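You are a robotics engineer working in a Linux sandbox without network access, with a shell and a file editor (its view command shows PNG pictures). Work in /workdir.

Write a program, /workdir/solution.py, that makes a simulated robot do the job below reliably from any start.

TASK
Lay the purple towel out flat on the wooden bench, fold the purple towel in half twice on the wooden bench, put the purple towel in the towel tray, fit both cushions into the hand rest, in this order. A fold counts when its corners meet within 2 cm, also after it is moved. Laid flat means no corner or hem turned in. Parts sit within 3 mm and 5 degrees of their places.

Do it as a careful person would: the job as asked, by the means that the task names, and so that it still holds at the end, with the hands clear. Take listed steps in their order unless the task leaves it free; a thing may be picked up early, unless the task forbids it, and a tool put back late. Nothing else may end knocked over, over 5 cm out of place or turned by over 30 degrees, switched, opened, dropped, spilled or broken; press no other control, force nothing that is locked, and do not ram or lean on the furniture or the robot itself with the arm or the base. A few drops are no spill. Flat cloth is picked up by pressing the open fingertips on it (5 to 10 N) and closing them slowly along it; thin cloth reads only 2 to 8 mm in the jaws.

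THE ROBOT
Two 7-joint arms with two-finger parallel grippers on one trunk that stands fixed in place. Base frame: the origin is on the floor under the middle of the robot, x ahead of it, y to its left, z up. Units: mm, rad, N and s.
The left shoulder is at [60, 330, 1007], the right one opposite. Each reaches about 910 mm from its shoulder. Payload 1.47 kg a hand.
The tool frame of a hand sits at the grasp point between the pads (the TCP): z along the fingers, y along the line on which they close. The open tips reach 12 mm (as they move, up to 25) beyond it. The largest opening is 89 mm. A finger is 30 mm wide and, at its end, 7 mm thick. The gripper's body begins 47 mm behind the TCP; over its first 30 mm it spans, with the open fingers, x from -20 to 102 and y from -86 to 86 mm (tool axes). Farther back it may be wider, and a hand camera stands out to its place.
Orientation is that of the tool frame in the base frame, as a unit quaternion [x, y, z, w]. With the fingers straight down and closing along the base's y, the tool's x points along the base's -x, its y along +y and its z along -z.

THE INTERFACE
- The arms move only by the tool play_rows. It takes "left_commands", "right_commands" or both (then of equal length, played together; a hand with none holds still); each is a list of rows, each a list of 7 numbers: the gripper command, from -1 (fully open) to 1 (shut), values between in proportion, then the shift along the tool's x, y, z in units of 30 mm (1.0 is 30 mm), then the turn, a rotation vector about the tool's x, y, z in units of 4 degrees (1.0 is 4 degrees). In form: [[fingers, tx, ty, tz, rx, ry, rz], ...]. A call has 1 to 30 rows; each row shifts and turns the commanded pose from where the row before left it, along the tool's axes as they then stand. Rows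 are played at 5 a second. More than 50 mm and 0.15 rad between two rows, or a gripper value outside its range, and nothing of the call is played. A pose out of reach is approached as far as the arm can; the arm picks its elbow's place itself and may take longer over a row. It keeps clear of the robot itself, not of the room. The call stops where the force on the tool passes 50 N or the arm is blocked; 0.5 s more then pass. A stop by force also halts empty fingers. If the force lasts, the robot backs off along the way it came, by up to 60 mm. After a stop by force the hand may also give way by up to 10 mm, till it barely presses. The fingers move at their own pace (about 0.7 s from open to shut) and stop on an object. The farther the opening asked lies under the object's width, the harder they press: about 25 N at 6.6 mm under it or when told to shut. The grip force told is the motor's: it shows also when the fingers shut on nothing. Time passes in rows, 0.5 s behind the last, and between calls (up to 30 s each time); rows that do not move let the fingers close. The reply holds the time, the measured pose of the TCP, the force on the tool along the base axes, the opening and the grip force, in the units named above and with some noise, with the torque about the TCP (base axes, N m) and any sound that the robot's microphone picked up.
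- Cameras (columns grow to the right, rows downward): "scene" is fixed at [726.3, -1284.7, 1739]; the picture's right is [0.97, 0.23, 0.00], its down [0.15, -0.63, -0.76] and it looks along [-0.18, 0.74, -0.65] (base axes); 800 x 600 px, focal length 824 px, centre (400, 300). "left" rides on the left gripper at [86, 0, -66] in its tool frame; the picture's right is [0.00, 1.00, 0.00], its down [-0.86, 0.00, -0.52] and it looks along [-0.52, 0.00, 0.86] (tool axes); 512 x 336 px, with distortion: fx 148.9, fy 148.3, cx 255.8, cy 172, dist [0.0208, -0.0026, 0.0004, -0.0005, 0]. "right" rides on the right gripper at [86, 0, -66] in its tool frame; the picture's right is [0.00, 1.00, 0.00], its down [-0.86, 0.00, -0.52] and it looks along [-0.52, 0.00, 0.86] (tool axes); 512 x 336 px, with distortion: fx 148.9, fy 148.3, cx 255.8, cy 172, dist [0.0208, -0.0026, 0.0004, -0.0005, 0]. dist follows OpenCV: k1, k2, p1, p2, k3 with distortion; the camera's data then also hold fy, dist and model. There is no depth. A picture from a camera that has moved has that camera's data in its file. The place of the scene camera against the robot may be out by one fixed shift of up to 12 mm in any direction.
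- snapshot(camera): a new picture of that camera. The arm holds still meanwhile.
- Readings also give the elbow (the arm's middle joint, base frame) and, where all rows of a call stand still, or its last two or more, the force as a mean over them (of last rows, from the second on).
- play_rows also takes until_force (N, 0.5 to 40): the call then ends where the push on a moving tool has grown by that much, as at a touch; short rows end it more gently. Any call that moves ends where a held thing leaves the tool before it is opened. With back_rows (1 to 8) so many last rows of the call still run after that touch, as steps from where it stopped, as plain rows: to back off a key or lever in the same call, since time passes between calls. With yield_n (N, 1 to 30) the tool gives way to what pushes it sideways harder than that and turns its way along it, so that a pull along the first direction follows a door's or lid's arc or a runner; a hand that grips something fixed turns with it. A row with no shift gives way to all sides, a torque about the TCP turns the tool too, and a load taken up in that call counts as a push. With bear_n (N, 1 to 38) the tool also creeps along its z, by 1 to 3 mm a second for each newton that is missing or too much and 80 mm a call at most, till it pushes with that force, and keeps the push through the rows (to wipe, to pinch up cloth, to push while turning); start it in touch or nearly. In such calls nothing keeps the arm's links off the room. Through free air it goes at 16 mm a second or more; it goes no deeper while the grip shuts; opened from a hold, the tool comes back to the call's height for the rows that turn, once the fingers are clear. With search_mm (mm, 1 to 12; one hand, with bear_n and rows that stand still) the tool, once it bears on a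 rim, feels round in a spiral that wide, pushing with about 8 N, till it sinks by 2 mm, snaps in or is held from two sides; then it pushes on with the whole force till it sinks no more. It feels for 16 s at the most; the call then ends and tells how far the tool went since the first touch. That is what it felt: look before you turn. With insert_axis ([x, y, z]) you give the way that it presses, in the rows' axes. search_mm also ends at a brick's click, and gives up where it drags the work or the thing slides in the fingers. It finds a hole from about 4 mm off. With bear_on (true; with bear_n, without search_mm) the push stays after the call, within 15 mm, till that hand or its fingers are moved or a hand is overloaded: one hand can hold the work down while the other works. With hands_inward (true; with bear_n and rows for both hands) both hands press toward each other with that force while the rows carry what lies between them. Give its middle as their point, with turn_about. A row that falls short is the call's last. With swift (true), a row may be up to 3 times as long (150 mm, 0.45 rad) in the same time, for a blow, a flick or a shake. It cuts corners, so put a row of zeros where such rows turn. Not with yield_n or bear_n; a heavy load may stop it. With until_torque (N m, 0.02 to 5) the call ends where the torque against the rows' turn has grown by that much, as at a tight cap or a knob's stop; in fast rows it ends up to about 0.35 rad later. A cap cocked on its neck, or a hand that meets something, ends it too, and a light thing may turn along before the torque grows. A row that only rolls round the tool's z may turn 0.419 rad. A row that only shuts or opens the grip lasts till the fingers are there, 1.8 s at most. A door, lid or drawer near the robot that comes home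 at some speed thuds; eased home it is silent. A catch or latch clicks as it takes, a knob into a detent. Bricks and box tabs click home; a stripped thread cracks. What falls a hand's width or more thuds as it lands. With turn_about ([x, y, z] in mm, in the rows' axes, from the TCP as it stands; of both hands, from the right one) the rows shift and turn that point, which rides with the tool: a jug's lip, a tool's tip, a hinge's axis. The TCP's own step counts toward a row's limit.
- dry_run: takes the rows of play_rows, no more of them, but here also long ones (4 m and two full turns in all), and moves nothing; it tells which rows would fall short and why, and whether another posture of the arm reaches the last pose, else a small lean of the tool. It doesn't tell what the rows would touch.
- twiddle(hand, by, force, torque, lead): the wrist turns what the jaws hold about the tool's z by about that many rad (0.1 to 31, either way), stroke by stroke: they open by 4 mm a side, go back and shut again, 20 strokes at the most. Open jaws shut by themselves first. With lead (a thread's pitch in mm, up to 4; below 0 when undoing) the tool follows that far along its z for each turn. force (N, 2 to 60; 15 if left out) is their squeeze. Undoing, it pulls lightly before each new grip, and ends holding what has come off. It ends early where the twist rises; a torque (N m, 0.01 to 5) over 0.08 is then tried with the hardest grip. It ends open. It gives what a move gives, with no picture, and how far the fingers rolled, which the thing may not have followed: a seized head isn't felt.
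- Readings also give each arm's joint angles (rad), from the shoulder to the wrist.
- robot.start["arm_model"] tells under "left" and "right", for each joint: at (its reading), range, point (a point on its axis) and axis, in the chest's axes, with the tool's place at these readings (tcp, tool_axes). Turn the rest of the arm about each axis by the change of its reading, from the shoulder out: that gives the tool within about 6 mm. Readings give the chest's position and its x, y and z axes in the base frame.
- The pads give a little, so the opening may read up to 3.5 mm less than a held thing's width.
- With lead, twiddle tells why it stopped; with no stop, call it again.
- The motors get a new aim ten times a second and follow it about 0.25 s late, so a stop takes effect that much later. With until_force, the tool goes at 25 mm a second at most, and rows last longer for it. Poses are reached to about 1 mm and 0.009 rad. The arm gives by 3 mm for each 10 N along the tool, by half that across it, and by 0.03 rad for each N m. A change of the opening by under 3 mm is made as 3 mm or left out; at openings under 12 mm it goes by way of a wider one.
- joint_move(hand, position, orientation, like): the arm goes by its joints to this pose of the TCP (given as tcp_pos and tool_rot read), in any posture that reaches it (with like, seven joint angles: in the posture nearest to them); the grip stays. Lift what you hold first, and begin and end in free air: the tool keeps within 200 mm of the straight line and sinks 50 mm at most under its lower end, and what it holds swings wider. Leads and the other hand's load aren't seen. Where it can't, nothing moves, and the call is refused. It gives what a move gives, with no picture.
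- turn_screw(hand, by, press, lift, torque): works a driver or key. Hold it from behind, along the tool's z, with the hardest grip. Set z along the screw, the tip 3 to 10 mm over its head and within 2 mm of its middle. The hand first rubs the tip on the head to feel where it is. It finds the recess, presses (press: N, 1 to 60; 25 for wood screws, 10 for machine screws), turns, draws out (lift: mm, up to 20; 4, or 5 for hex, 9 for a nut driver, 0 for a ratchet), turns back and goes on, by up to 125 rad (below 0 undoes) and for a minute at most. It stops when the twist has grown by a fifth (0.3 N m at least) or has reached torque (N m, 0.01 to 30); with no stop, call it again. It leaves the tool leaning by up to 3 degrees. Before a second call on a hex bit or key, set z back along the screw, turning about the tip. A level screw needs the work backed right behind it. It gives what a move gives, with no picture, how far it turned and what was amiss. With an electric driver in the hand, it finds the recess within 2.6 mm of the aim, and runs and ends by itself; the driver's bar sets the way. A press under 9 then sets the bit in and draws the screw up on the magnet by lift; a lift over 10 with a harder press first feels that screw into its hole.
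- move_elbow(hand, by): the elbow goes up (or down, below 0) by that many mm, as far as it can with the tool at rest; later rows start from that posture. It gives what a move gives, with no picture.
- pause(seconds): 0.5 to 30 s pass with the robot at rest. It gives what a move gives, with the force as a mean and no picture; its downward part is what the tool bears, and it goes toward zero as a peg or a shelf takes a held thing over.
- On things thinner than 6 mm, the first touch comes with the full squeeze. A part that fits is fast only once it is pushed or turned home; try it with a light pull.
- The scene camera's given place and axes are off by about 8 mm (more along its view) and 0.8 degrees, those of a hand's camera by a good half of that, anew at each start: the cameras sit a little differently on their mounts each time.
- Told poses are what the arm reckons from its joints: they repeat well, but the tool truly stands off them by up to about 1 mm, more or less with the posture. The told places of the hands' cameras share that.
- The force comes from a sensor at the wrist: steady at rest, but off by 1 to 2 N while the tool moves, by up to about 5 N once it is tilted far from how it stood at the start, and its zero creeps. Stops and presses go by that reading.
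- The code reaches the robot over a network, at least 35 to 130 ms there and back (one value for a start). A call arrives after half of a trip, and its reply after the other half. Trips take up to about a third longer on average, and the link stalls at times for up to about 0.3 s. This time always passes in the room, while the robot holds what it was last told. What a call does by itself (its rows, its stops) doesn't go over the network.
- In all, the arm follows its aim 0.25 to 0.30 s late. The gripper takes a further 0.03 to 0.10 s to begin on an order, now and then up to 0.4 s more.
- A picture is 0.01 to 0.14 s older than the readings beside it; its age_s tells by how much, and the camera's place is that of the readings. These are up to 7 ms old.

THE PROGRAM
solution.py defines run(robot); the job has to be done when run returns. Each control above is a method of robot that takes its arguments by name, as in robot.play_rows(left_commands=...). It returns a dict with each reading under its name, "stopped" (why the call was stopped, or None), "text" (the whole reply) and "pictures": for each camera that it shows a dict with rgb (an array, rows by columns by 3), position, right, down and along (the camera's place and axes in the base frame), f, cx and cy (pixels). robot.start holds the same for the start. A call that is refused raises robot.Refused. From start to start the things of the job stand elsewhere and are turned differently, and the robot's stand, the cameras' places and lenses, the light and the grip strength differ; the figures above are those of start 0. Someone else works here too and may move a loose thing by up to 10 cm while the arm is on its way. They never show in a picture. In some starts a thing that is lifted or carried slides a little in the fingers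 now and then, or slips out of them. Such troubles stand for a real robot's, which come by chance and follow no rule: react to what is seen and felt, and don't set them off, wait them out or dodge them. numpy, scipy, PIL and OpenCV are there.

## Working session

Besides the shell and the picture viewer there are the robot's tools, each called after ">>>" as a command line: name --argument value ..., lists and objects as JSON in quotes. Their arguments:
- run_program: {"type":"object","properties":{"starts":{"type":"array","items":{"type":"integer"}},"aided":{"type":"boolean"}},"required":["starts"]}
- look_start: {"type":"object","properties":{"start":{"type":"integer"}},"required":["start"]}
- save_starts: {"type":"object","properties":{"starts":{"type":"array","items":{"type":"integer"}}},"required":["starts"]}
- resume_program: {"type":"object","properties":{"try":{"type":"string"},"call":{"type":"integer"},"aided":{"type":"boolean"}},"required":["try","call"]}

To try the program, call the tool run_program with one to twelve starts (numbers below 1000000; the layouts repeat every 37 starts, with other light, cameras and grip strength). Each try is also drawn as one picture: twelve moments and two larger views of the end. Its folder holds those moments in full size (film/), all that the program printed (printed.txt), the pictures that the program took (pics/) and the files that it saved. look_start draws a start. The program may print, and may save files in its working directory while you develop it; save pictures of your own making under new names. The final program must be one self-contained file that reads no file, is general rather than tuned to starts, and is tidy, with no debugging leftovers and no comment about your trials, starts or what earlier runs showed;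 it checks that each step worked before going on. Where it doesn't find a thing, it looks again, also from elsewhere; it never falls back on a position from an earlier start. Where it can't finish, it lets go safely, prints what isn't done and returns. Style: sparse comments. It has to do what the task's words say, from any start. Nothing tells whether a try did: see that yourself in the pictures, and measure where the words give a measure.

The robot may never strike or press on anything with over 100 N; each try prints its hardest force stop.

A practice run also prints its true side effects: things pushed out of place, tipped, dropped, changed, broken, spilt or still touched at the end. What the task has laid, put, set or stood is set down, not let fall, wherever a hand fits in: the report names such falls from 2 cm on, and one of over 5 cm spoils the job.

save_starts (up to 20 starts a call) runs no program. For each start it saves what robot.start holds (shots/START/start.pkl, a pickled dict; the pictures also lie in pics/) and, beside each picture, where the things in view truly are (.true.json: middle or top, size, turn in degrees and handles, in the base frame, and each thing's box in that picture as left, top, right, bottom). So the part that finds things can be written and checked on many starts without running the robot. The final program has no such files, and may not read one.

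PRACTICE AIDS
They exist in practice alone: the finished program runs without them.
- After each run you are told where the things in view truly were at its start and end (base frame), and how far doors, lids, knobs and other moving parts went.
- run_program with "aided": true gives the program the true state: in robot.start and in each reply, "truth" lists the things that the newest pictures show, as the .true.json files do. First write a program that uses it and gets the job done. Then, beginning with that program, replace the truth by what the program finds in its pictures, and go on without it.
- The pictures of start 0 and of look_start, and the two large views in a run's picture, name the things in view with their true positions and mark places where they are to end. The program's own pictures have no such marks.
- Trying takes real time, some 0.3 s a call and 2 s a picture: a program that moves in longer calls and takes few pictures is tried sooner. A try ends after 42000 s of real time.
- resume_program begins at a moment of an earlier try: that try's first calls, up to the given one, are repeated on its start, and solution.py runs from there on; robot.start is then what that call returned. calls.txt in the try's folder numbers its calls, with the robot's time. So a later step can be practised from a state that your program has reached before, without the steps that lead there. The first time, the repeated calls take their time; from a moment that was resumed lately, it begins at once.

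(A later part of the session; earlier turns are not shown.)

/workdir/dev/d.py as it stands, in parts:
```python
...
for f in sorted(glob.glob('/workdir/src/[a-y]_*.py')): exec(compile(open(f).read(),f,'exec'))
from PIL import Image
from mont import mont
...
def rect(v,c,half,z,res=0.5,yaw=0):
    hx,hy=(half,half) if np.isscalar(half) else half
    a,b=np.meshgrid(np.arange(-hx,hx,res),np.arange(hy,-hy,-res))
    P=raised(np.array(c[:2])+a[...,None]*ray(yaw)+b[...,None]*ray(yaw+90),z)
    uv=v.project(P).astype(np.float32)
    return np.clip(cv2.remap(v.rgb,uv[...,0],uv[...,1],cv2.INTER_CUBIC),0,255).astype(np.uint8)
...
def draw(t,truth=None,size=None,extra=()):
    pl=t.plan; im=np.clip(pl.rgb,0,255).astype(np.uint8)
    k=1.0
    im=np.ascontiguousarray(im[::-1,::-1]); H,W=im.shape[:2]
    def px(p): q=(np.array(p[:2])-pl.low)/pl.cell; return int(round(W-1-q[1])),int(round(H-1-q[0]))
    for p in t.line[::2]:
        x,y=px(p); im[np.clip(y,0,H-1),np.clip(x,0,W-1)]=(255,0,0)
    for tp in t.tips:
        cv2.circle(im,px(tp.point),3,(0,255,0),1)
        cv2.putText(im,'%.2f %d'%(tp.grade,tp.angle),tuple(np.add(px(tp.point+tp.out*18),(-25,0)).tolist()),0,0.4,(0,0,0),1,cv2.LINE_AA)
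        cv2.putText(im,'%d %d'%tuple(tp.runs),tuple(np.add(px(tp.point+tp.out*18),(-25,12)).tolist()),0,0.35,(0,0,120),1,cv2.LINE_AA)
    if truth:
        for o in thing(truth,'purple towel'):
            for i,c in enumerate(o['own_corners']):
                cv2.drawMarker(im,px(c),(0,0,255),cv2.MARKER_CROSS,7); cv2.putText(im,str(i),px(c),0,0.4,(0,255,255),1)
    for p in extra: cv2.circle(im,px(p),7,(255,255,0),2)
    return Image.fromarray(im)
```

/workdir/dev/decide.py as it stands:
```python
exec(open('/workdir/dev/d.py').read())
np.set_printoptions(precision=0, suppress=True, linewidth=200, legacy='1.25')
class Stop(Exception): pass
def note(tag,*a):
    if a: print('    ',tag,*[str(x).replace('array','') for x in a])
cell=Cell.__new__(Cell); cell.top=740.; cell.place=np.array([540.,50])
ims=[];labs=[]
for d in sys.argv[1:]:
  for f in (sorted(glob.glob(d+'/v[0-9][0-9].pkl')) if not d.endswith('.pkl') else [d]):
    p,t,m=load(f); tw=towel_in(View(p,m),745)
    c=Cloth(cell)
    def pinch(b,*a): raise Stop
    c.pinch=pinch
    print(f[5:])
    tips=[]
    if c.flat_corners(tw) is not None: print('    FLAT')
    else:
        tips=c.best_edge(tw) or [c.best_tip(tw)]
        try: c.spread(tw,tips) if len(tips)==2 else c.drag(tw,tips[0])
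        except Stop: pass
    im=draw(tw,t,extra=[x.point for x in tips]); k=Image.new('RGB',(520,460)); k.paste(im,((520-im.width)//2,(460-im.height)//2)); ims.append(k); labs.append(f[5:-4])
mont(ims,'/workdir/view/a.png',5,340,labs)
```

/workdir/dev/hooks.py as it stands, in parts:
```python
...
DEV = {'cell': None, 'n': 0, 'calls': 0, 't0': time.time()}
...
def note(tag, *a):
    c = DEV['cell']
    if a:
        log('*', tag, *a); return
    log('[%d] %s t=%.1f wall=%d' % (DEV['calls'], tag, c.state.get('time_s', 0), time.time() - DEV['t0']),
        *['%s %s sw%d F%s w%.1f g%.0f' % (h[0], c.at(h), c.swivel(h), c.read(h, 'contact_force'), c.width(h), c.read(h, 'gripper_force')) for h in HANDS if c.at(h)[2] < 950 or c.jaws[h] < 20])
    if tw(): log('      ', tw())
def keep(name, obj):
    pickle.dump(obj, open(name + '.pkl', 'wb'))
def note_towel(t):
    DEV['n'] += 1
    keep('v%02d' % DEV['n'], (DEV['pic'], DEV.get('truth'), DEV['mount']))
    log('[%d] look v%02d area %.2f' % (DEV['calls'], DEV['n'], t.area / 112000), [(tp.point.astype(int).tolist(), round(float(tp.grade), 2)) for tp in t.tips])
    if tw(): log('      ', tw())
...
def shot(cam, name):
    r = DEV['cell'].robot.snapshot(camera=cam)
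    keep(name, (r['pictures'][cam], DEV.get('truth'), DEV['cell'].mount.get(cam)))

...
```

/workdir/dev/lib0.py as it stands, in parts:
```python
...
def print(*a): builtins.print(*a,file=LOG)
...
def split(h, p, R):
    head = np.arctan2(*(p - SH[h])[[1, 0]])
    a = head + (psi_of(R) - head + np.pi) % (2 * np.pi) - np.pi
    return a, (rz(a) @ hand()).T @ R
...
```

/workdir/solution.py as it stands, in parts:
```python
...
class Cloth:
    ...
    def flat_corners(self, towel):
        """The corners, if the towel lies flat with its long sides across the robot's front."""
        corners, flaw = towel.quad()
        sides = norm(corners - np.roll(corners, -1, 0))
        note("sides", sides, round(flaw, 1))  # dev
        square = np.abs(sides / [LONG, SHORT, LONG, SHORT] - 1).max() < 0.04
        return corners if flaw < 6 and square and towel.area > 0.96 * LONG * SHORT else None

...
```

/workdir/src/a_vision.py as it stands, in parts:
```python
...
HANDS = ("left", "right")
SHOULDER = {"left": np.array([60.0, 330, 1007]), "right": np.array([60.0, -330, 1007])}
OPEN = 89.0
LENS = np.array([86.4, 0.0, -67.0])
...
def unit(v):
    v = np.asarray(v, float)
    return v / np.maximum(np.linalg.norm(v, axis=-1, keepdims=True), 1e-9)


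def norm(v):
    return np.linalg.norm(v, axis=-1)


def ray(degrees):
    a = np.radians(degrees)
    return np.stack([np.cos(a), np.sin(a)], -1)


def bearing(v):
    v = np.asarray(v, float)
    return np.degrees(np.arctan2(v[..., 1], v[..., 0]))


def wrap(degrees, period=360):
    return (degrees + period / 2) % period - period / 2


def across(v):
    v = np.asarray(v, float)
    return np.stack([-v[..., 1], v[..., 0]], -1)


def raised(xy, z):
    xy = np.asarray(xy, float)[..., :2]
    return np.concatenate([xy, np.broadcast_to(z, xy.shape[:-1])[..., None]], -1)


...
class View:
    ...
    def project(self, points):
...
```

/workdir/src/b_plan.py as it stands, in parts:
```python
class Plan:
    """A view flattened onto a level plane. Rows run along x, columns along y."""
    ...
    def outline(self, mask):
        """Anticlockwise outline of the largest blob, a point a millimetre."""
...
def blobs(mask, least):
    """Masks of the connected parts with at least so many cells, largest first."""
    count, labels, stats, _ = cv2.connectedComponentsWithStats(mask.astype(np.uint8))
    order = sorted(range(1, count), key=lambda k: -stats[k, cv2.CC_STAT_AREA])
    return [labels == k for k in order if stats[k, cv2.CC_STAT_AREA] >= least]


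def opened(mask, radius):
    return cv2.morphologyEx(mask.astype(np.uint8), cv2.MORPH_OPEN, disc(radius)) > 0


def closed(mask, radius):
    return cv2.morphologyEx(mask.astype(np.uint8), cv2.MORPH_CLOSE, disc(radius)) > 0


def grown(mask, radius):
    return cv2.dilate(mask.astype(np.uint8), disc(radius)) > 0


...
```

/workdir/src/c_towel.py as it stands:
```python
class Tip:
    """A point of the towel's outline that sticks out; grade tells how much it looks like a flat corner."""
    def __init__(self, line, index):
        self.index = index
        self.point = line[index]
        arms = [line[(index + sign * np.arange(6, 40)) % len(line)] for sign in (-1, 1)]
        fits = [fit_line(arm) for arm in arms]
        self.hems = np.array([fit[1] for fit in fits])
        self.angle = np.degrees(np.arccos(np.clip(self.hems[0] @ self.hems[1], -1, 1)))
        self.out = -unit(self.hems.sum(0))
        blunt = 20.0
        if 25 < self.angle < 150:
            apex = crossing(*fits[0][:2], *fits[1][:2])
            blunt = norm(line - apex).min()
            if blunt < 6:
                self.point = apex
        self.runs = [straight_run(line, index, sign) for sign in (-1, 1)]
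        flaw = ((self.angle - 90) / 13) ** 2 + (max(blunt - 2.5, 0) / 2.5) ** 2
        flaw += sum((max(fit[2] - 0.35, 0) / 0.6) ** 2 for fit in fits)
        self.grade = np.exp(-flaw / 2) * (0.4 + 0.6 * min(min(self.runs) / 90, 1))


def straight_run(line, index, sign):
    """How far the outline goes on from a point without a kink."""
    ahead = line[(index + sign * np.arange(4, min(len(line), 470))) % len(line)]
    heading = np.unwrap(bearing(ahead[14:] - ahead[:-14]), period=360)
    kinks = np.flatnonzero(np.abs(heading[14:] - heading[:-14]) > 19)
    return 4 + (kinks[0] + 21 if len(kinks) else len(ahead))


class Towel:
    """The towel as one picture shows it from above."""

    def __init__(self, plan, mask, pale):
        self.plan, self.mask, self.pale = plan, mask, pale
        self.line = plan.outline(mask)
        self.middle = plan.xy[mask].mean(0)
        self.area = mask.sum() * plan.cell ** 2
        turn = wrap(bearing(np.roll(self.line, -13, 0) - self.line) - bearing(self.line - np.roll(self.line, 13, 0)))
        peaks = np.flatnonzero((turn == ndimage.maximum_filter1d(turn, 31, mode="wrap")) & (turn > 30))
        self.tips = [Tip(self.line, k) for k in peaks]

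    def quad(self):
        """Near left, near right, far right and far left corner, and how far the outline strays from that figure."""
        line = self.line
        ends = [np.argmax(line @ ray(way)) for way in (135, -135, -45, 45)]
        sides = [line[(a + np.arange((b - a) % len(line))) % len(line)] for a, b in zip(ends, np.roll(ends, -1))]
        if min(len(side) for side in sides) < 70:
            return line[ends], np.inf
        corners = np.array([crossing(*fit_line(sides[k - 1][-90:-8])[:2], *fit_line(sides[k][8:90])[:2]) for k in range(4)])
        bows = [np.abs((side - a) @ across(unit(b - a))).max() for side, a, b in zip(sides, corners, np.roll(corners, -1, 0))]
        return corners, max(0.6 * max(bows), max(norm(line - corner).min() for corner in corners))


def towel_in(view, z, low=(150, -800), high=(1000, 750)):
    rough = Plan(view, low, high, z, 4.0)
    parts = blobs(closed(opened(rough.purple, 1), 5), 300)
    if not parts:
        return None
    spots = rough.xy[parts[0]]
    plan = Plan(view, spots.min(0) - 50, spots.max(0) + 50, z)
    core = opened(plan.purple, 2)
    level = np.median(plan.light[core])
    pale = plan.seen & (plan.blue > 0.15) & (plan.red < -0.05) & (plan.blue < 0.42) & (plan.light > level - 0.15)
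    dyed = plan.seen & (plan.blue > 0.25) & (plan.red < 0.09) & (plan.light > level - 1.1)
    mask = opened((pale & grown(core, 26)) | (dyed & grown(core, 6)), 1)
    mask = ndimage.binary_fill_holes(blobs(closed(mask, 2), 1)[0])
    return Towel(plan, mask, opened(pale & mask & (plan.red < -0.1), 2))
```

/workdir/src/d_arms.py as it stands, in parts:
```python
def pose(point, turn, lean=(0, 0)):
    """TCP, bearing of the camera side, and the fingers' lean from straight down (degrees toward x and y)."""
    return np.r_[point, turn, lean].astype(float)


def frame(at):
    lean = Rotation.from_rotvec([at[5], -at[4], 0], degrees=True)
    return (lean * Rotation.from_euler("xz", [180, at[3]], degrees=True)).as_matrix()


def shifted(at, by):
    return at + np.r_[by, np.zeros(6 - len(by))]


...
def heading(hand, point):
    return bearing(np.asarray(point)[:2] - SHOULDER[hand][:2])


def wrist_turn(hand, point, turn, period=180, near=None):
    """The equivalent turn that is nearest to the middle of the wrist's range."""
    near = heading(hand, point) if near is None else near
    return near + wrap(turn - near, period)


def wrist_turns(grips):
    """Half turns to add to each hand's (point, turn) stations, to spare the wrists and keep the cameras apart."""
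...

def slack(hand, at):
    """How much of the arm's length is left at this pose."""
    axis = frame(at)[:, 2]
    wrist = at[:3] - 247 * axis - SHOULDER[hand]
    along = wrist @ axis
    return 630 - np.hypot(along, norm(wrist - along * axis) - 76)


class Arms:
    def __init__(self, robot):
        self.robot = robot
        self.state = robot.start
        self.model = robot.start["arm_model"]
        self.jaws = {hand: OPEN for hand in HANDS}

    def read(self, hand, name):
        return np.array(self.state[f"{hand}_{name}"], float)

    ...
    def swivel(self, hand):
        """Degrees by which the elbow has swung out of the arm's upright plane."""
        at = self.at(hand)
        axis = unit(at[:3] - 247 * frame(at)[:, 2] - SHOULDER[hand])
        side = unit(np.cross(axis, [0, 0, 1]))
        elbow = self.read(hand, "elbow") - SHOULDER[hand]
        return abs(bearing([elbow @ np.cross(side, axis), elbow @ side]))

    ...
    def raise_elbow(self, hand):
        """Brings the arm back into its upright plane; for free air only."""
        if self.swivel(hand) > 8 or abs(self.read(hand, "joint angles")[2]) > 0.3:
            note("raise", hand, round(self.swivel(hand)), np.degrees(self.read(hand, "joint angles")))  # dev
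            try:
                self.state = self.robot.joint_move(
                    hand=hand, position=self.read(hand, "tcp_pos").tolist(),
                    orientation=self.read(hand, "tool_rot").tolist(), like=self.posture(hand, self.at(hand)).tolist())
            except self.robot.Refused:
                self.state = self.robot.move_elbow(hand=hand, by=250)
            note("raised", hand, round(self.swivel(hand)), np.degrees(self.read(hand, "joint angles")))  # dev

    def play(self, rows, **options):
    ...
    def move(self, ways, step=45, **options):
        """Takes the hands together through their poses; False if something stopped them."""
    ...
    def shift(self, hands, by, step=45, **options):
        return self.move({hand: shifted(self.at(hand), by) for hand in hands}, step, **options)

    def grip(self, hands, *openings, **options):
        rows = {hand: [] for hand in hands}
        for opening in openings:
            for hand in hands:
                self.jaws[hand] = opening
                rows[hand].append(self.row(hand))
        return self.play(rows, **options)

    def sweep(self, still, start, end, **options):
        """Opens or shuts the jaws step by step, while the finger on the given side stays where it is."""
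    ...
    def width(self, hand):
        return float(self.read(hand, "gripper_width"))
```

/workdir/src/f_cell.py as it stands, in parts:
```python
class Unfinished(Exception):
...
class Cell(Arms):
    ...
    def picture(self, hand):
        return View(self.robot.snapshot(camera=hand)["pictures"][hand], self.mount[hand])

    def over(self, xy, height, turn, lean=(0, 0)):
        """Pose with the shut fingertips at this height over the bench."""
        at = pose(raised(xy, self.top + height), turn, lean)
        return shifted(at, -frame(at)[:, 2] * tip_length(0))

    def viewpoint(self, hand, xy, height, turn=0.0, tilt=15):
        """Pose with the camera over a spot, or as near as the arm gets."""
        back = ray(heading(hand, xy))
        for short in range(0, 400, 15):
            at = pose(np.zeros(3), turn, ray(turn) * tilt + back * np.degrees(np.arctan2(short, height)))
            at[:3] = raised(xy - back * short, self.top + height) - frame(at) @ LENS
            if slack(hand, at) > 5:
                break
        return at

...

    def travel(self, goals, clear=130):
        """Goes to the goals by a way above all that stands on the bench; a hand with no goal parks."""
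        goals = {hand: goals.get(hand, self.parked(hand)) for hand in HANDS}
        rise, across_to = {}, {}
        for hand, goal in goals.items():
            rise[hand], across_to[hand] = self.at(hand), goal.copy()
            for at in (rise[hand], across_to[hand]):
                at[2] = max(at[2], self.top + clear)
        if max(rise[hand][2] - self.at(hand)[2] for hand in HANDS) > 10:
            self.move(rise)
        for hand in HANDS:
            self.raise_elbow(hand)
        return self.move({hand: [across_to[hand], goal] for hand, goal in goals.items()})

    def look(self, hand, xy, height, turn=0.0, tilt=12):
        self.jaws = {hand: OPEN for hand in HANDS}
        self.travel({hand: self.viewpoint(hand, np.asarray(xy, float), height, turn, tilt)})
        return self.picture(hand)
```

View /workdir/view/a.png

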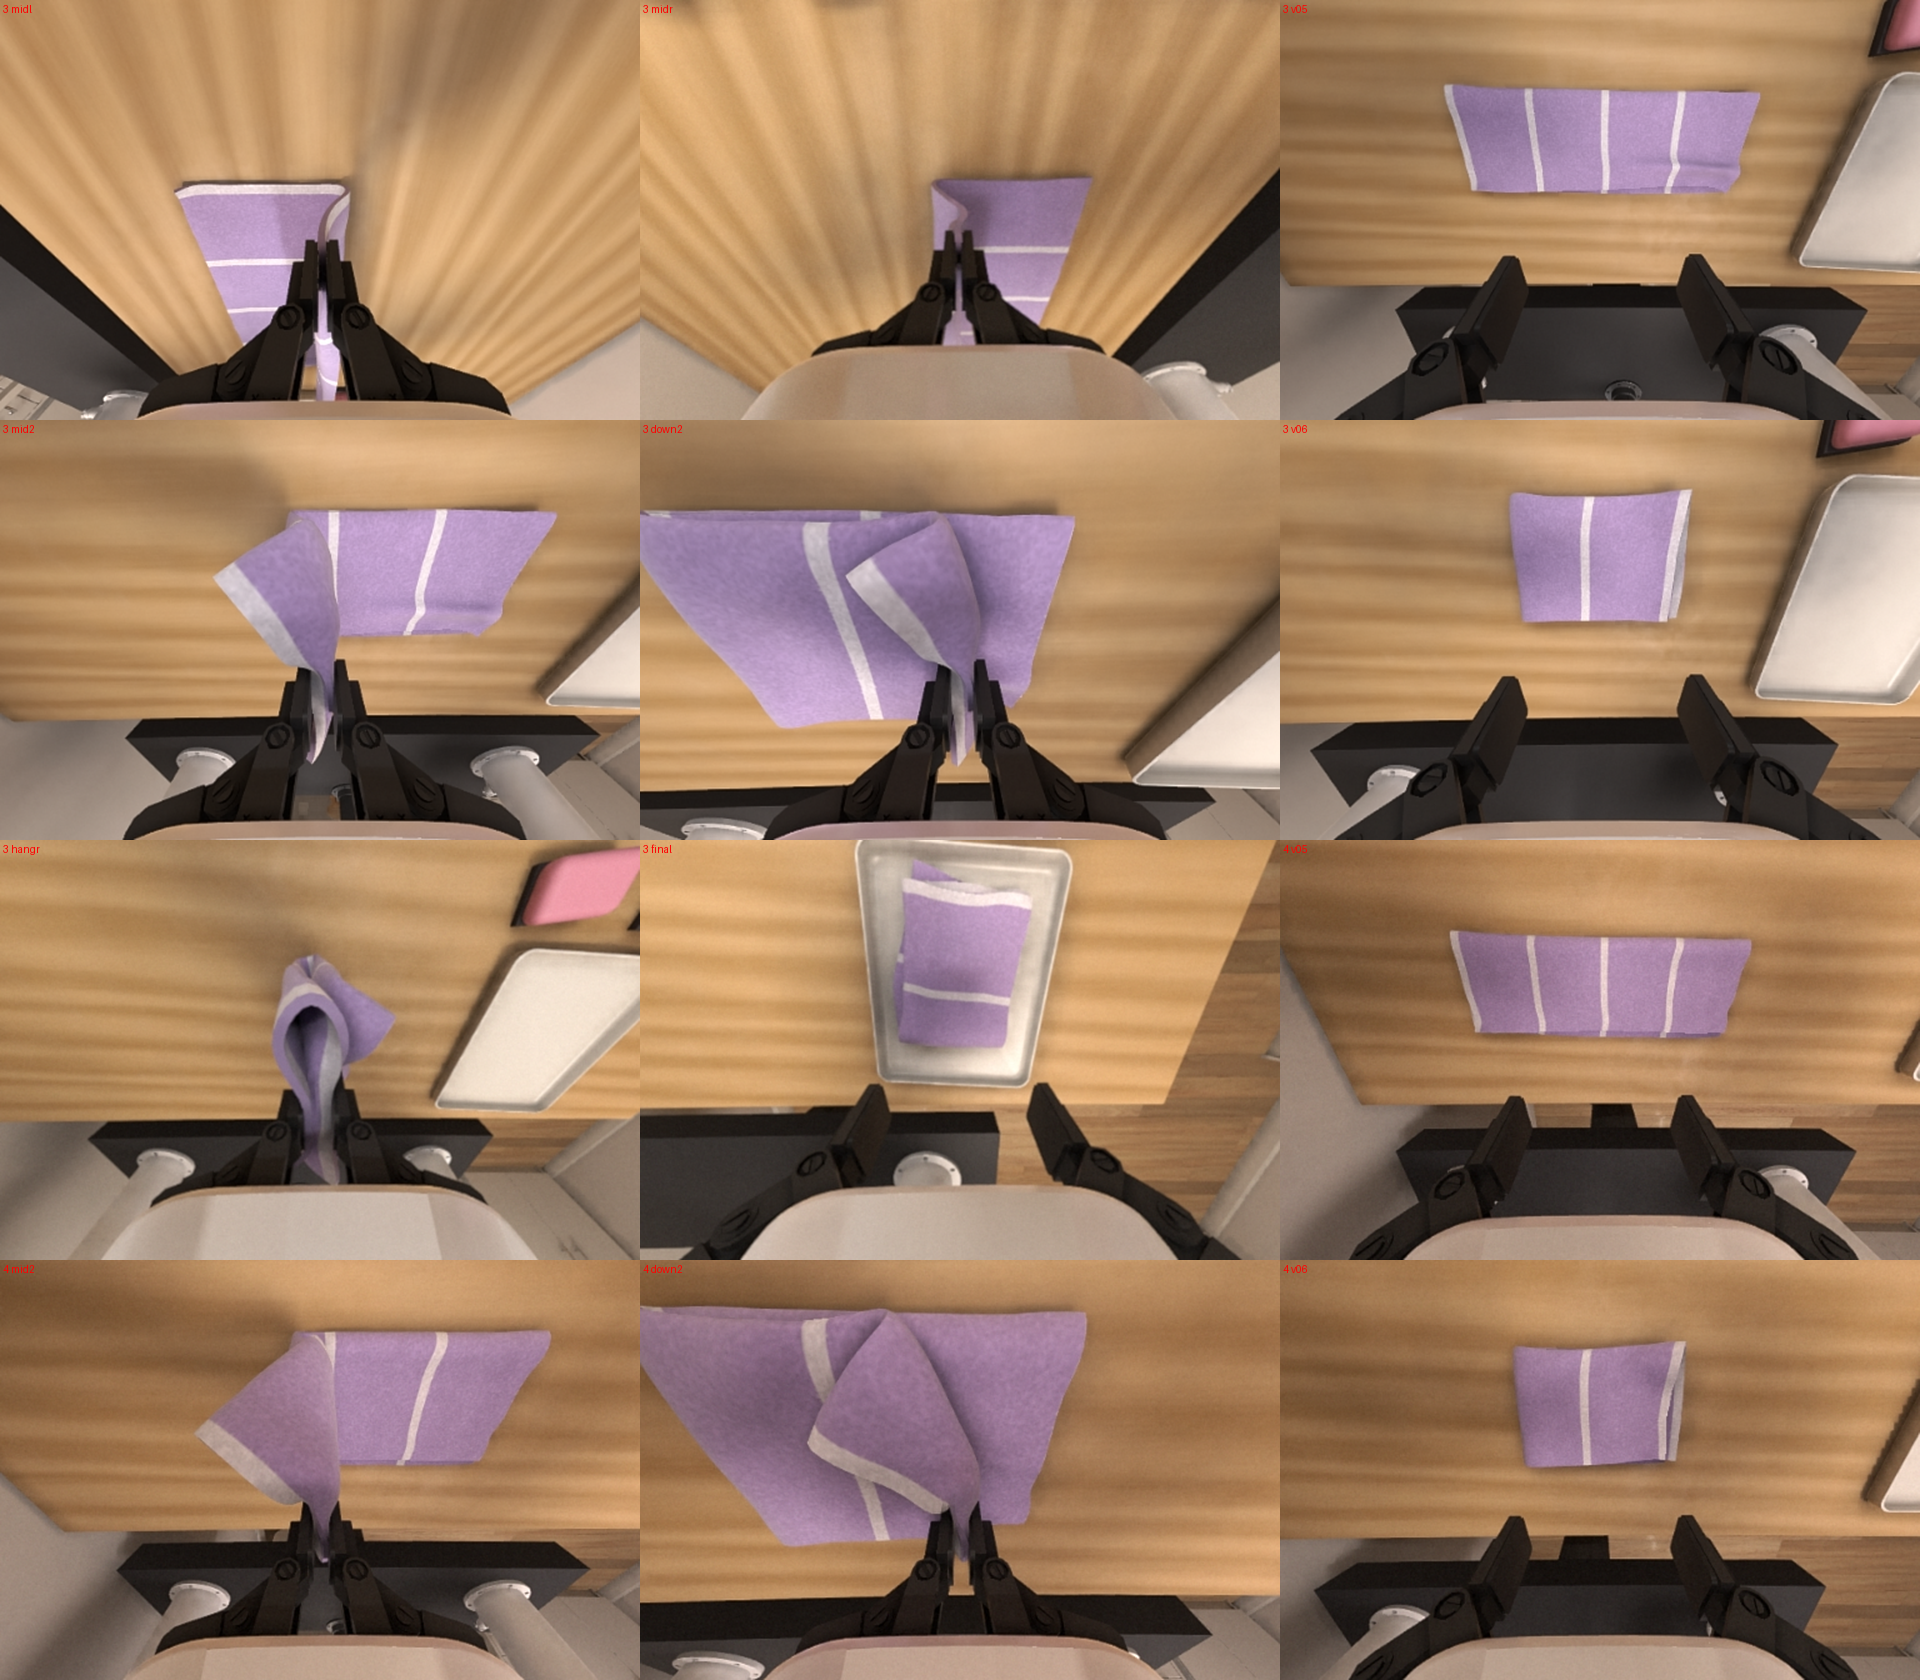

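```bash
cd /workdir; python3 - <<'E'
s=open('src/c_towel.py').read()
s=s.replace('''        self.grade = np.exp(-flaw / 2) * (0.4 + 0.6 * min(min(self.runs) / 90, 1))
''','''        self.grade = np.exp(-flaw / 2) * (0.4 + 0.6 * min(min(self.runs) / 90, 1))
        self.long, self.sure = 0, 0.0

    def read_stripes(self, spots, slopes):
        """The long hem is the one that crosses the stripes."""
        near = slopes[norm(spots - self.point) < 135]
        votes = ((near @ self.hems.T) ** 2).sum(0)
        self.long = int(votes.argmax())
        self.sure = abs(votes[0] - votes[1]) / (votes.sum() + 4) * min(self.grade / 0.4, 1)

    def points_at(self, other, within):
        off = wrap(bearing(other.point - self.point) - bearing(self.hems[self.long]))
        return np.exp(-(off / within) ** 2)

    def hem_end(self, line):
        """A place to take the long hem, short of where it leaves the outline."""
        sign = 2 * self.long - 1
        end = Tip(line, (self.index + sign * (self.runs[self.long] - 35)) % len(line))
        end.out = unit(end.out + 0.3 * self.hems[self.long])
        return end
''')
s=s.replace('''        self.out = -unit(self.hems.sum(0))
''','''        self.out = across(unit(self.hems[0] - self.hems[1]))
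''')
s=s.replace('''        self.tips = [Tip(self.line, k) for k in peaks]
''','''        self.tips = [Tip(self.line, k) for k in peaks]
        slopes = np.stack(np.gradient(ndimage.gaussian_filter(pale.astype(float), 2)), -1)[mask]
        for tip in self.tips:
            tip.read_stripes(plan.xy[mask], slopes)
''')
s=s.replace('''        return corners, max(0.6 * max(bows), max(norm(line - corner).min() for corner in corners))
''','''        return corners, max(0.6 * max(bows), max(norm(line - corner).min() for corner in corners))

    def shaped(self, width, depth, within, flaw):
        """The corners, if the outline is a rectangle of that size (across and along the robot's view)."""
        corners, stray = self.quad()
        sides = norm(corners - np.roll(corners, -1, 0))
        note("sides", sides, round(stray, 1), round(self.area / width / depth, 2))  # dev
        fits = (np.abs(sides - [width, depth, width, depth]) < np.tile(within, 2)).all()
        return corners if fits and stray < flaw and self.area > 0.92 * width * depth else None
''')
old=s[s.index('def towel_in'):]
new='''def cloth_masks(plan):
    """Where the plan shows the towel, and where its stripes."""
    core = opened(plan.purple, 2)
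    level = np.median(plan.light[core]) if core.any() else 0
    pale = plan.seen & (plan.blue > 0.15) & (plan.red < -0.05) & (plan.blue < 0.42) & (plan.light > level - 0.15)
    dyed = plan.seen & (plan.blue > 0.25) & (plan.red < 0.09) & (plan.light > level - 1.1)
    mask = closed(opened((pale & grown(core, 26)) | (dyed & grown(core, 6)), 1), 2)
    return mask, opened(pale & mask & (plan.red < -0.1), 2)


def towel_in(view, z, low=(150, -800), high=(1000, 750)):
    rough = Plan(view, low, high, z, 4.0)
    parts = blobs(closed(opened(rough.purple, 1), 5), 300)
    if not parts:
        return None
    spots = rough.xy[parts[0]]
    plan = Plan(view, spots.min(0) - 50, spots.max(0) + 50, z)
    mask, pale = cloth_masks(plan)
    mask = ndimage.binary_fill_holes(blobs(mask, 1)[0])
    return Towel(plan, mask, pale & mask)


def corner_in(view, z, guess, outs):
    """The towel's corner near a guess, from the reach of its two hems; the guess if they are not plain to see."""
    plan = Plan(view, guess - 60, guess + 60, z)
    offsets = (plan.xy[cloth_masks(plan)[0]] - guess) @ np.transpose(outs)
    reach = []
    for out, along in (offsets.T, offsets.T[::-1]):
        band = out[(along > -34) & (along < -14) & (out < 30)]
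        if len(band) < 300:
            return guess
        reach.append(np.sort(band)[-60] + 2.5)
    return guess + np.linalg.solve(outs, reach) if np.abs(reach).max() < 22 else guess
'''
s=s.replace(old,new)
open('src/c_towel.py','w').write(s)

s=open('src/f_cell.py').read()
old=s[s.index('    def viewpoint('):s.index('    def travel(')]
new='''    def viewpoint(self, hand, xy, height):
        """Pose from which the camera takes in the bench round a spot, with the arm neither folded nor stretched."""
        for tilt in range(12, -13, -3):
            at = pose(np.zeros(3), 0, (tilt, 0))
            at[:3] = raised(xy + (height * np.tan(np.radians(12 - tilt)), 0), self.top + height) - frame(at) @ LENS
            if norm(wrist(hand, at)[:2]) > 400:
                break
        while slack(hand, at) < 10:
            at = shifted(at, np.outer([-10, 0, 1.5], ray(heading(hand, at))).ravel())
        return at

    def parked(self, hand):
        return pose([450, 220, self.top + 400] if hand == "left" else [450, -400, self.top + 360], 0)

'''
s=s.replace(old,new)
old=s[s.index('        for hand in HANDS:\n            self.raise_elbow'):]
new='''        for hand in HANDS:
            self.raise_elbow(hand)
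        if not self.move(across_to):
            return False
        for hand in HANDS:
            self.raise_elbow(hand)
        down = {hand: goal for hand, goal in goals.items() if goal[2] < across_to[hand][2]}
        return not down or self.move(down)

    def look(self, hand, xy, height):
        self.jaws = {hand: OPEN for hand in HANDS}
        self.travel({hand: self.viewpoint(hand, np.asarray(xy, float), height)})
        return self.picture(hand)
'''
s=s.replace(old,new)
open('src/f_cell.py','w').write(s)

s=open('src/d_arms.py').read()
old=s[s.index('def slack('):s.index('class Arms')]
new='''def wrist(hand, at):
    """The wrist's place, seen from the shoulder."""
    return at[:3] - 247 * frame(at)[:, 2] - SHOULDER[hand]


def slack(hand, at):
    """How much of the arm's length is left at this pose."""
    axis, reach = frame(at)[:, 2], wrist(hand, at)
    along = reach @ axis
    return 630 - np.hypot(along, norm(reach - along * axis) - 76)


'''
s=s.replace(old,new).replace('''        at = self.at(hand)
        axis = unit(at[:3] - 247 * frame(at)[:, 2] - SHOULDER[hand])
''','''        axis = unit(wrist(hand, self.at(hand)))
''')
s=s.replace('''note("raise", hand, round(self.swivel(hand)), np.degrees(self.read(hand, "joint angles")))''','''note("raise", hand, round(self.swivel(hand)))''')
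s=s.replace('''            note("raised", hand, round(self.swivel(hand)), np.degrees(self.read(hand, "joint angles")))  # dev\n''','''                note("refused", hand)  # dev\n''')
s=s.replace('if self.swivel(hand) > 8 or abs(self.read(hand, "joint angles")[2]) > 0.3:','if self.swivel(hand) > 12 or abs(self.read(hand, "joint angles")[2]) > 0.35:')
open('src/d_arms.py','w').write(s)
E
cat > src/g_cloth.py <<'E'


LONG, SHORT = 400.0, 280.0
SIDE = {"left": 1, "right": -1}


class Bite:
    """A pinch at the cloth's edge: the inner finger stands depth inside it, the outer one just off it."""

    def __init__(self, edge, inward, depth=38.0, lean=0.0):
        self.still, self.lean = inward, inward * lean
        self.opening = depth + 11
        self.start = edge + inward * (depth - self.opening / 2)
        self.spot = edge + inward * (depth - 2)
        self.turn = bearing(inward) + 90

    @classmethod
    def at_tip(cls, tip, astride):
        """A narrow tip is better taken from both sides."""
        bite = cls(tip.point, -tip.out)
        if astride:
            bite.start = bite.spot = tip.point - 15 * tip.out
            bite.still, bite.turn = np.zeros(2), bite.turn - 90
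        return bite


class Cloth:
    """Finds the towel and lays it out flat."""

    def __init__(self, cell):
        self.cell = cell
        self.middle = np.array([460.0, 200.0])
        self.held_at = []
        self.tried = []

    def look(self, layers=1):
        cell, height = self.cell, 380 if layers == 1 else 300
        for _ in range(4):
            aim = np.clip(self.middle, (420, -550), (600, 200))
            towel = towel_in(cell.look(HANDS[int(aim[1] < -130)], aim, height), cell.top + 5 * layers)
            if towel is None:
                self.middle, height = np.array([500.0, -400 if aim[1] > -130 else 100]), 400
                continue
            self.middle = (towel.line.min(0) + towel.line.max(0)) / 2
            if (np.abs(np.clip(self.middle, (420, -550), (600, 200)) - aim) < (60, 170)).all():
                note_towel(towel)  # dev
                return towel
        raise Unfinished("the towel is not in sight")

    def pinch(self, bites, force=7, thickness=12):
        """Presses the open fingertips on the cloth and sweeps its edge up; True if every hand holds some."""
        cell = self.cell
        for hand, bite in bites.items():
            cell.jaws[hand] = opening = bite.opening
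        if not cell.travel({hand: cell.over(b.start, thickness, b.turn, b.lean) for hand, b in bites.items()}):
            return False
        cell.grip(bites, *[opening] * 5, bear_n=force)
        note("press")  # dev
        cell.sweep({hand: bite.still for hand, bite in bites.items()}, opening, P.get("shut", 0), bear_n=force)
        note("shut")  # dev
        return all(cell.width(hand) > 2 for hand in bites)

    def holds(self, hands):
        return all(self.cell.width(hand) > 1.2 for hand in hands)

    def let_go(self, sides, opening=50):
        """Opens away from the side on which the cloth lies, and lifts."""
        self.cell.sweep(sides, 0, opening)
        self.cell.shift(sides, [0, 0, 70], 25)
        note("released")  # dev

    def bite(self, tip):
        again = sum(norm(tip.point - p) < 20 for p in self.tried)
        return Bite.at_tip(tip, (tip.grade < 0.3 and tip.angle < 100) != (again % 2 == 1))

    def reaches(self, hand, tip):
        return slack(hand, self.cell.over(tip.point - 15 * tip.out, 60, 0)) > 15

    def lane(self, hand):
        """The right and the left end of the stretch along which one hand trails the towel."""
        x, y = self.cell.place
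        return np.array([[x - 55, y - 185], [x - 60, min(y + 200, 250 if hand == "left" else 110)]])

    def drag(self, towel, tip):
        """Pulls the towel out by one tip; where there is no room for that, it is first carried back."""
        cell, bite = self.cell, self.bite(tip)
        hand = "left" if self.reaches("left", tip) and tip.point[1] > cell.place[1] - 200 else "right"
        lane = self.lane(hand)
        leftward = (lane[:, 1].mean() - towel.middle[1]) / 100 + tip.out[1] > 0
        origin, goal = lane if leftward else lane[::-1]
        direct = 200 < (goal - towel.middle) @ unit(goal - origin) and bite.spot[1] > lane[0, 1] - 40
        pull = unit(goal - (towel.middle if direct else origin))
        swing = wrap(bearing(pull) - bearing(tip.out))
        bite.turn += wrist_turns({hand: [(bite.spot, bite.turn), (goal, bite.turn + swing)]})[hand]
        note("drag", hand, bite.spot, goal, round(bite.turn), round(swing), bite.still.any(), direct)  # dev
        self.held_at = []
        if not self.pinch({hand: bite}):
            return self.let_go({hand: bite.still})
        if direct:
            way = [(bite.spot + 0.15 * (goal - bite.spot), 60, 0.3), (goal - 40 * pull, 60, 1)]
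        else:
            above = np.array([cell.place[0] - 80, towel.middle[1]])
            way = [(above, 410, 0.5), (origin - (30, 0), 410, 1), (origin, 300, 1), (goal - 40 * pull, 50, 1)]
        cell.move({hand: [cell.over(p, z, bite.turn + swing * part) for p, z, part in way + [(goal, 10, 1)]]}, 35)
        note("dragged")  # dev
        self.held_at = [cell.at(hand)[:2] + pull * 20] if self.holds([hand]) else []
        self.middle = goal - 170 * pull
        self.let_go({hand: -pull * norm(bite.still)})

    def trail(self, hand):
        """Lays the hanging towel down across the bench from the one hand that still holds it."""
        cell, other = self.cell, HANDS[hand == "left"]
        origin, goal = self.lane(hand)[::-SIDE[hand]]
        cell.jaws[other] = OPEN
        cell.move({other: cell.parked(other)})
        turn = cell.at(hand)[3]
        cell.move({hand: [cell.over(origin, 330, turn), cell.over(goal, 10, turn)]}, 35)
        self.held_at, self.middle = [goal], (origin + goal) / 2
        self.let_go({hand: origin - goal})

    def spread(self, towel, tips):
        """Lifts an edge by its ends, pulls it taut and lays the towel down away from the robot."""
        cell = self.cell
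        edge = tips[0].point - tips[1].point
        flips = (towel.middle - tips[0].point) @ across(edge) < 0
        bites, swings, stations = {}, {}, {}
        for (hand, side), tip in zip(SIDE.items(), tips):
            swings[hand] = wrap(side * (135 if flips else 45) - bearing(tip.out)) + side * 90 * flips
            bite = bites[hand] = self.bite(tip)
            stations[hand] = [(bite.spot, bite.turn), (cell.place + (0, side * 140), bite.turn + swings[hand])]
        for hand, extra in wrist_turns(stations).items():
            bites[hand].turn += extra
        note("spread", [(b.spot, round(b.turn), round(swings[h]), b.still.any()) for h, b in bites.items()], flips)  # dev
        self.held_at = []
        if not self.pinch(bites):
            return self.let_go({hand: bite.still for hand, bite in bites.items()})

        def through(span, *stations, **options):
            cell.move({hand: [cell.over((x, cell.place[1] + side * span / 2), height, bites[hand].turn + swings[hand] * part,
                                        (-max(height - 35, 0) / 11, 0)) for x, height, part in stations]
                       for hand, side in SIDE.items()}, **options)
            return self.holds(HANDS)

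        span = min(norm(bites["left"].spot - bites["right"].spot) + 5, LONG - 80)
        start, end = cell.place[0] - SHORT / 2 - 30, cell.place[0] + SHORT / 2 - 30
        held = through(span, (start, SHORT + 10, 0.8), step=40)
        note("lifted")  # dev
        held = held and through(LONG - 35, (start, SHORT + 10, 0.8), step=5, until_force=3)
        note("taut")  # dev
        span = norm(cell.at("left")[:2] - cell.at("right")[:2]) - 6
        if held:
            through(span, (start + 10, SHORT - 30, 0.9), (end - 40, 35, 1), (end, P.get("low", 8), 1), step=25)
        note("laid")  # dev
        self.middle = cell.place
        holding = [hand for hand in HANDS if self.holds([hand])]
        if len(holding) == 1 and cell.at(holding[0])[2] > cell.top + 90:
            return self.trail(holding[0])
        inward = {hand: ray(-135 * side) for hand, side in SIDE.items()}
        self.held_at = [cell.at(hand)[:2] - 25 * inward[hand] for hand in holding]
        self.let_go({hand: inward[hand] * norm(bites[hand].still) for hand in HANDS})

    def just_held(self, tip):
        return max([1 - norm(tip.point - p) / 150 for p in self.held_at if norm(tip.point - p) < 55], default=0)

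    def trust(self, tip, least=0):
        again = sum(norm(tip.point - p) < 20 for p in self.tried)
        return max(tip.grade, 0.6 * self.just_held(tip), least) * 0.75 ** again

    def best_edge(self, towel):
        """The two places, far apart on one long hem, that are most likely its corners; the left hand's first."""
        ends = [t.hem_end(towel.line) for t in towel.tips if t.sure > 0.4 and 230 < t.runs[t.long] < 370]
        best, choice = 0.2, None
        for a, b in product(towel.tips + ends, repeat=2):
            edge = a.point - b.point
            if edge[1] < 120 or not 190 < norm(edge) < LONG + 15 or not all(map(self.reaches, HANDS, (a, b))):
                continue
            score = min(norm(edge) / 330, 1) * (0.7 if self.just_held(a) and self.just_held(b) else 1)
            for tip, other in ((a, b), (b, a)):
                score *= self.trust(tip, 0.55 * other.sure * other.points_at(tip, 12))
                score *= 1 - tip.sure * (1 - tip.points_at(other, 35))
            if score > best:
                best, choice = score, (a, b)
        return choice

    def best_tip(self, towel):
        def merit(tip):
            if towel.area < 0.33 * LONG * SHORT and not self.held_at:
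                sticks_out = (tip.point - towel.middle) @ ray(-15) / 100
                return (0.3 * tip.grade + sticks_out) * 0.7 ** sum(norm(tip.point - p) < 20 for p in self.tried)
            return self.trust(tip) * (1 - 0.5 * self.just_held(tip)) + norm(tip.point - towel.middle) / 1000
        return max([tip for tip in towel.tips if any(self.reaches(hand, tip) for hand in HANDS)], key=merit)

    def open_up(self, towel):
        tips = self.best_edge(towel) or [self.best_tip(towel)]
        if len(tips) == 2:
            self.spread(towel, tips)
        else:
            self.drag(towel, tips[0])
        self.tried = self.tried[-3:] + [tip.point for tip in tips]
E
cat > src/h_fold.py <<'E'


class Folder(Cloth):
    """Folds the towel twice and lays it in its tray."""

    def fold(self, grips, depth, inset, layers, short, aside=0):
        """Carries each corner in an arc to its mate; grips gives corner, mate and the lifted hem's way for each hand."""
        cell, bites = self.cell, {}
        for hand, (corner, mate, hem) in grips.items():
            bite = bites[hand] = Bite(corner + hem * inset, unit(mate - corner), depth, 2 * (layers - 1))
            bite.turn = wrist_turn(hand, bite.spot, bite.turn, near=bearing(-hem) if len(grips) == 2 else None)
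        if not self.pinch(bites, 5 + 2 * layers, 8 + 4 * layers):
            return self.let_go({hand: bite.still for hand, bite in bites.items()}, depth + 14)

        def arc(goals, angles):
            return {hand: [cell.over(bite.spot + (goals[hand] - bite.spot) * (1 - np.cos(a)) / 2,
                                     0.4 * norm(goals[hand] - bite.spot) * np.sin(a) + layers * (3 + 10.5 * a / np.pi),
                                     bite.turn) for a in np.radians(angles)] for hand, bite in bites.items()}

        goals = {hand: mate + hem * inset - bites[hand].still * (depth + short) for hand, (_, mate, hem) in grips.items()}
        cell.move(arc(goals, [22, 45, 68, 90]), 30)
        note("mid")  # dev
        for hand, (_, mate, hem) in grips.items():
            goals[hand] += corner_in(cell.picture(hand), cell.top + 4 * layers, mate, [bites[hand].still, -hem]) - mate
            keep("mid%d%s" % (layers, hand), (DEV["pic"], DEV["truth"], cell.mount[hand], mate, hem))  # dev
            note("mate", hand, mate, goals[hand] + bites[hand].still * (depth + short) - hem * inset)  # dev
        if len(goals) == 2:
            middle, along = (goals["left"] + goals["right"]) / 2, unit(goals["left"] - goals["right"])
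            span = norm(bites["left"].spot - bites["right"].spot) + 2
            goals = {hand: middle + along * (side * span / 2 - aside) for hand, side in SIDE.items()}
        cell.move(arc(goals, [112, 135, 158, 180]), 30)
        note("down")  # dev
        self.let_go({hand: -bite.still for hand, bite in bites.items()}, depth + 14)

    def fold_forward(self, corners):
        """Far hem to near hem; a little to the right, because the next fold pushes the inner layer out."""
        near_left, near_right, far_right, far_left = corners
        hem = unit(far_right - far_left)
        self.fold({"left": (far_left, near_left, hem), "right": (far_right, near_right, -hem)}, 36, 18, 1, 4, P.get("aside", 7))
        self.middle = (corners.mean(0) + corners[:2].mean(0)) / 2

    def fold_across(self, corners):
        near_left, near_right, _, far_left = corners
        self.fold({"left": (near_left, near_right, unit(far_left - near_left))}, 46, 30, 2, 5)
        self.middle = (corners.mean(0) + corners[1:3].mean(0)) / 2

    def carry(self, corners, tray):
        """Takes the folded towel by its closed end and lays it along the tray, free end first."""
        cell, middle, depth = self.cell, corners.mean(0), P.get("depth", 56)
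        spine = corners[[0, 3]].mean(0)
        bite = Bite(spine, unit(middle - spine), depth, 5)
        back = ray(wrap(tray.turn, 180) + 180)
        swing = wrap(bearing(back) - bearing(bite.still))
        bite.turn += wrist_turns({"right": [(bite.spot, bite.turn), (tray.middle, bite.turn + swing)]})["right"]
        self.middle = middle
        if not self.pinch({"right": bite}, P.get("force", 10), 34) or cell.width("right") < 7:
            return self.let_go({"right": bite.still}, depth + 14)
        length = 2 * norm(middle - spine) - depth
        cell.move({"right": [cell.over(bite.spot + bite.still * length * k, length * z + 15, bite.turn, bite.still * lean)
                             for k, z, lean in ((0.15, 0.4, 12), (0.55, 0.9, 25), (0.65, 1.35, 25))]}, 30)
        note("hang")  # dev
        shot("scene", "hang")  # dev
        goal = tray.middle - back * norm(middle - bite.spot)
        way = [cell.over(goal + back * length * k, length * z + 26, bite.turn + swing, back * lean)
               for k, z, lean in ((0.9, 1.28, 25), (0.85, 0.9, 25), (0.3, 0.35, 15), (0, 0, 5))]
        cell.move({"right": way[:1]}, 30)
        note("above")  # dev
        shot("scene", "above")  # dev
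        if self.holds(["right"]):
            cell.move({"right": way[1:]}, 20)
            self.middle = tray.middle
        note("in")  # dev
        self.let_go({"right": back}, depth + 14)

    def stow(self, find_tray):
        """Looks, then takes the next step that the towel's shape allows; a spoilt fold is opened again."""
        folds = 0
        for _ in range(P.get("ops", 16)):
            towel = self.look(2 ** folds)
            if folds == 2 and towel.middle[1] < self.cell.place[1] - 280:
                return True
            corners = towel.shaped(205, 145, (14, 12), 12) if folds == 2 else None
            if corners is not None:
                self.carry(corners, find_tray())
                continue
            corners = towel.shaped(LONG + 4, 140, (16, 11), 11) if folds else None
            if corners is not None:
                self.fold_across(corners)
                folds = 2
                continue
            if folds:
                folds, self.held_at = 0, []
                continue
            corners = towel.shaped(LONG - 1, SHORT - 2, (10, 11), 6.5)
            if corners is None:
                self.open_up(towel)
            else:
                self.fold_forward(corners)
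                folds = 1
        return False
E
cat >> dev/hooks.py <<'E'
import os
START=int(os.getcwd().split('start')[-1].split('_')[0])
P={}
E
python3 - <<'E'
s=open('/workdir/dev/d.py').read()
s=s.replace("from PIL import Image","P={}\ndef note(*a): pass\nfrom PIL import Image").replace("    P=raised(","    Q=raised(").replace("v.project(P)","v.project(Q)")
s=s.replace("""        cv2.putText(im,'%.2f %d'""","""        if tp.sure>0.2: cv2.line(im,px(tp.point),px(tp.point+tp.hems[tp.long]*60*tp.sure),(0,160,0),3)
        cv2.putText(im,'%.2f %d'""")
open('/workdir/dev/d.py','w').write(s)
s=open('/workdir/dev/decide.py').read()
s=s.replace("c.flat_corners(tw) is not None","tw.shaped(399,278,(10,11),6.5) is not None").replace("    if a: print('    ',tag,","    if a and tag!='sides': print('    ',tag,").replace("print(f[5:])","print(f[5:-4],end='')").replace("5,340,labs","7,270,labs")
open('/workdir/dev/decide.py','w').write(s)
E
python3 dev/decide.py runs/014_start{0,30} runs/014_start{3,4}/v0[1-4].pkl runs/008_start*/v0[23].pkl runs/011_start*/v0[23].pkl runs/013_start0/v0[2345].pkl runs/013_start3/v0[34].pkl| cut -c1-150
```

```text
014_start0/v01     drag left [595. 107.] [ 485. -135.] 7 -101 False True
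014_start0/v02     spread [(([619.,  56.]), -88, 43, True), (([ 456., -122.]), 22, 23, True)] False
014_start0/v03     spread [(([653., 174.]), -48, 3, True), (([ 615., -151.]), 21, 24, True)] False
014_start0/v04     drag left [ 373. -114.] [480. 250.] -41 -145 True True
014_start0/v05     drag left [606.  91.] [ 485. -135.] 19 -107 False True
014_start0/v06     drag right [ 498. -129.] [ 485. -135.] 30 -29 True False
014_start30/v01     drag left [505. 367.] [ 485. -135.] -6 -78 False True
014_start30/v02     spread [(([622.,  32.]), 82, 53, True), (([497., -74.]), 22, 23, True)] False
014_start30/v03     drag left [537. -48.] [480. 250.] -69 -78 True True
014_start30/v04     drag left [513. -39.] [ 485. -135.] -59 -51 False True
014_start30/v05     drag left [721. 193.] [480. 250.] 59 31 False False
014_start30/v06     drag left [562. -52.] [ 485. -135.] 51 -50 True False
014_start3/v01     drag left [578. 282.] [ 485. -135.] 1 -90 False True
014_start3/v02     spread [(([633., 167.]), -75, 30, True), (([ 499., -129.]), -74, 29, False)] False
014_start3/v03     spread [(([424., 237.]), -140, 95, True), (([ 427., -109.]), 139, -94, True)] True
014_start3/v04    FLAT
014_start4/v01     drag left [580.  63.] [ 485. -135.] 7 -95 False True
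014_start4/v02     spread [(([520., 197.]), -25, -20, True), (([ 525., -113.]), 14, 31, True)] False
014_start4/v03    FLAT
014_start4/v04    FLAT
008_start0/v02     spread [(([626., 144.]), -58, 13, True), (([ 566., -128.]), -102, 57, False)] False
008_start0/v03     spread [(([350., -41.]), -34, 79, False), (([ 445., -202.]), 159, -114, True)] True
008_start3/v02     drag left [584. 182.] [480. 250.] -30 42 True True
008_start3/v03     drag left [ 319. -120.] [480. 250.] -71 -108 True True
008_start30/v02     spread [(([550., 186.]), -27, -18, True), (([589.,   2.]), 77, -32, True)] False
008_start30/v03     drag left [335. -91.] [480. 250.] 23 -23 True True
008_start4/v02     drag left [574.  62.] [ 485. -135.] 2 -91 False True
008_start4/v03     drag left [537. 188.] [480. 250.] -30 31 True False
011_start0/v02     drag left [524. 175.] [480. 250.] 7 13 True True
011_start0/v03     drag right [ 409. -152.] [ 485. -135.] 128 -37 False False
011_start3/v02     spread [(([549., 194.]), 8, 127, True), (([ 531., -120.]), 118, -73, True)] True
011_start3/v03     spread [(([682., 236.]), -109, 154, False), (([471., -43.]), 100, -55, True)] True
011_start30/v02     drag left [535. 188.] [480. 250.] 11 12 True True
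011_start30/v03     spread [(([692., 219.]), -95, 140, False), (([468., -32.]), 88, -43, True)] True
011_start4/v02     spread [(([649.,  73.]), -69, 24, True), (([ 555., -128.]), 12, 33, True)] False
011_start4/v03     drag left [485. 148.] [480. 250.] -70 55 True True
013_start0/v02     spread [(([638.,  39.]), -87, 42, True), (([ 500., -152.]), -86, 41, False)] False
013_start0/v03     spread [(([424., 163.]), -135, 90, True), (([ 439., -116.]), 138, -93, True)] True
013_start0/v04     drag left [460. -35.] [480. 250.] -72 -83 True True
013_start0/v05     drag left [459. -35.] [480. 250.] -73 -83 True True
013_start3/v03     spread [(([589., 110.]), -72, 27, True), (([ 472., -127.]), -6, 51, True)] False
013_start3/v04     spread [(([427., 185.]), -137, 92, True), (([ 416., -112.]), 117, -72, True)] True
```

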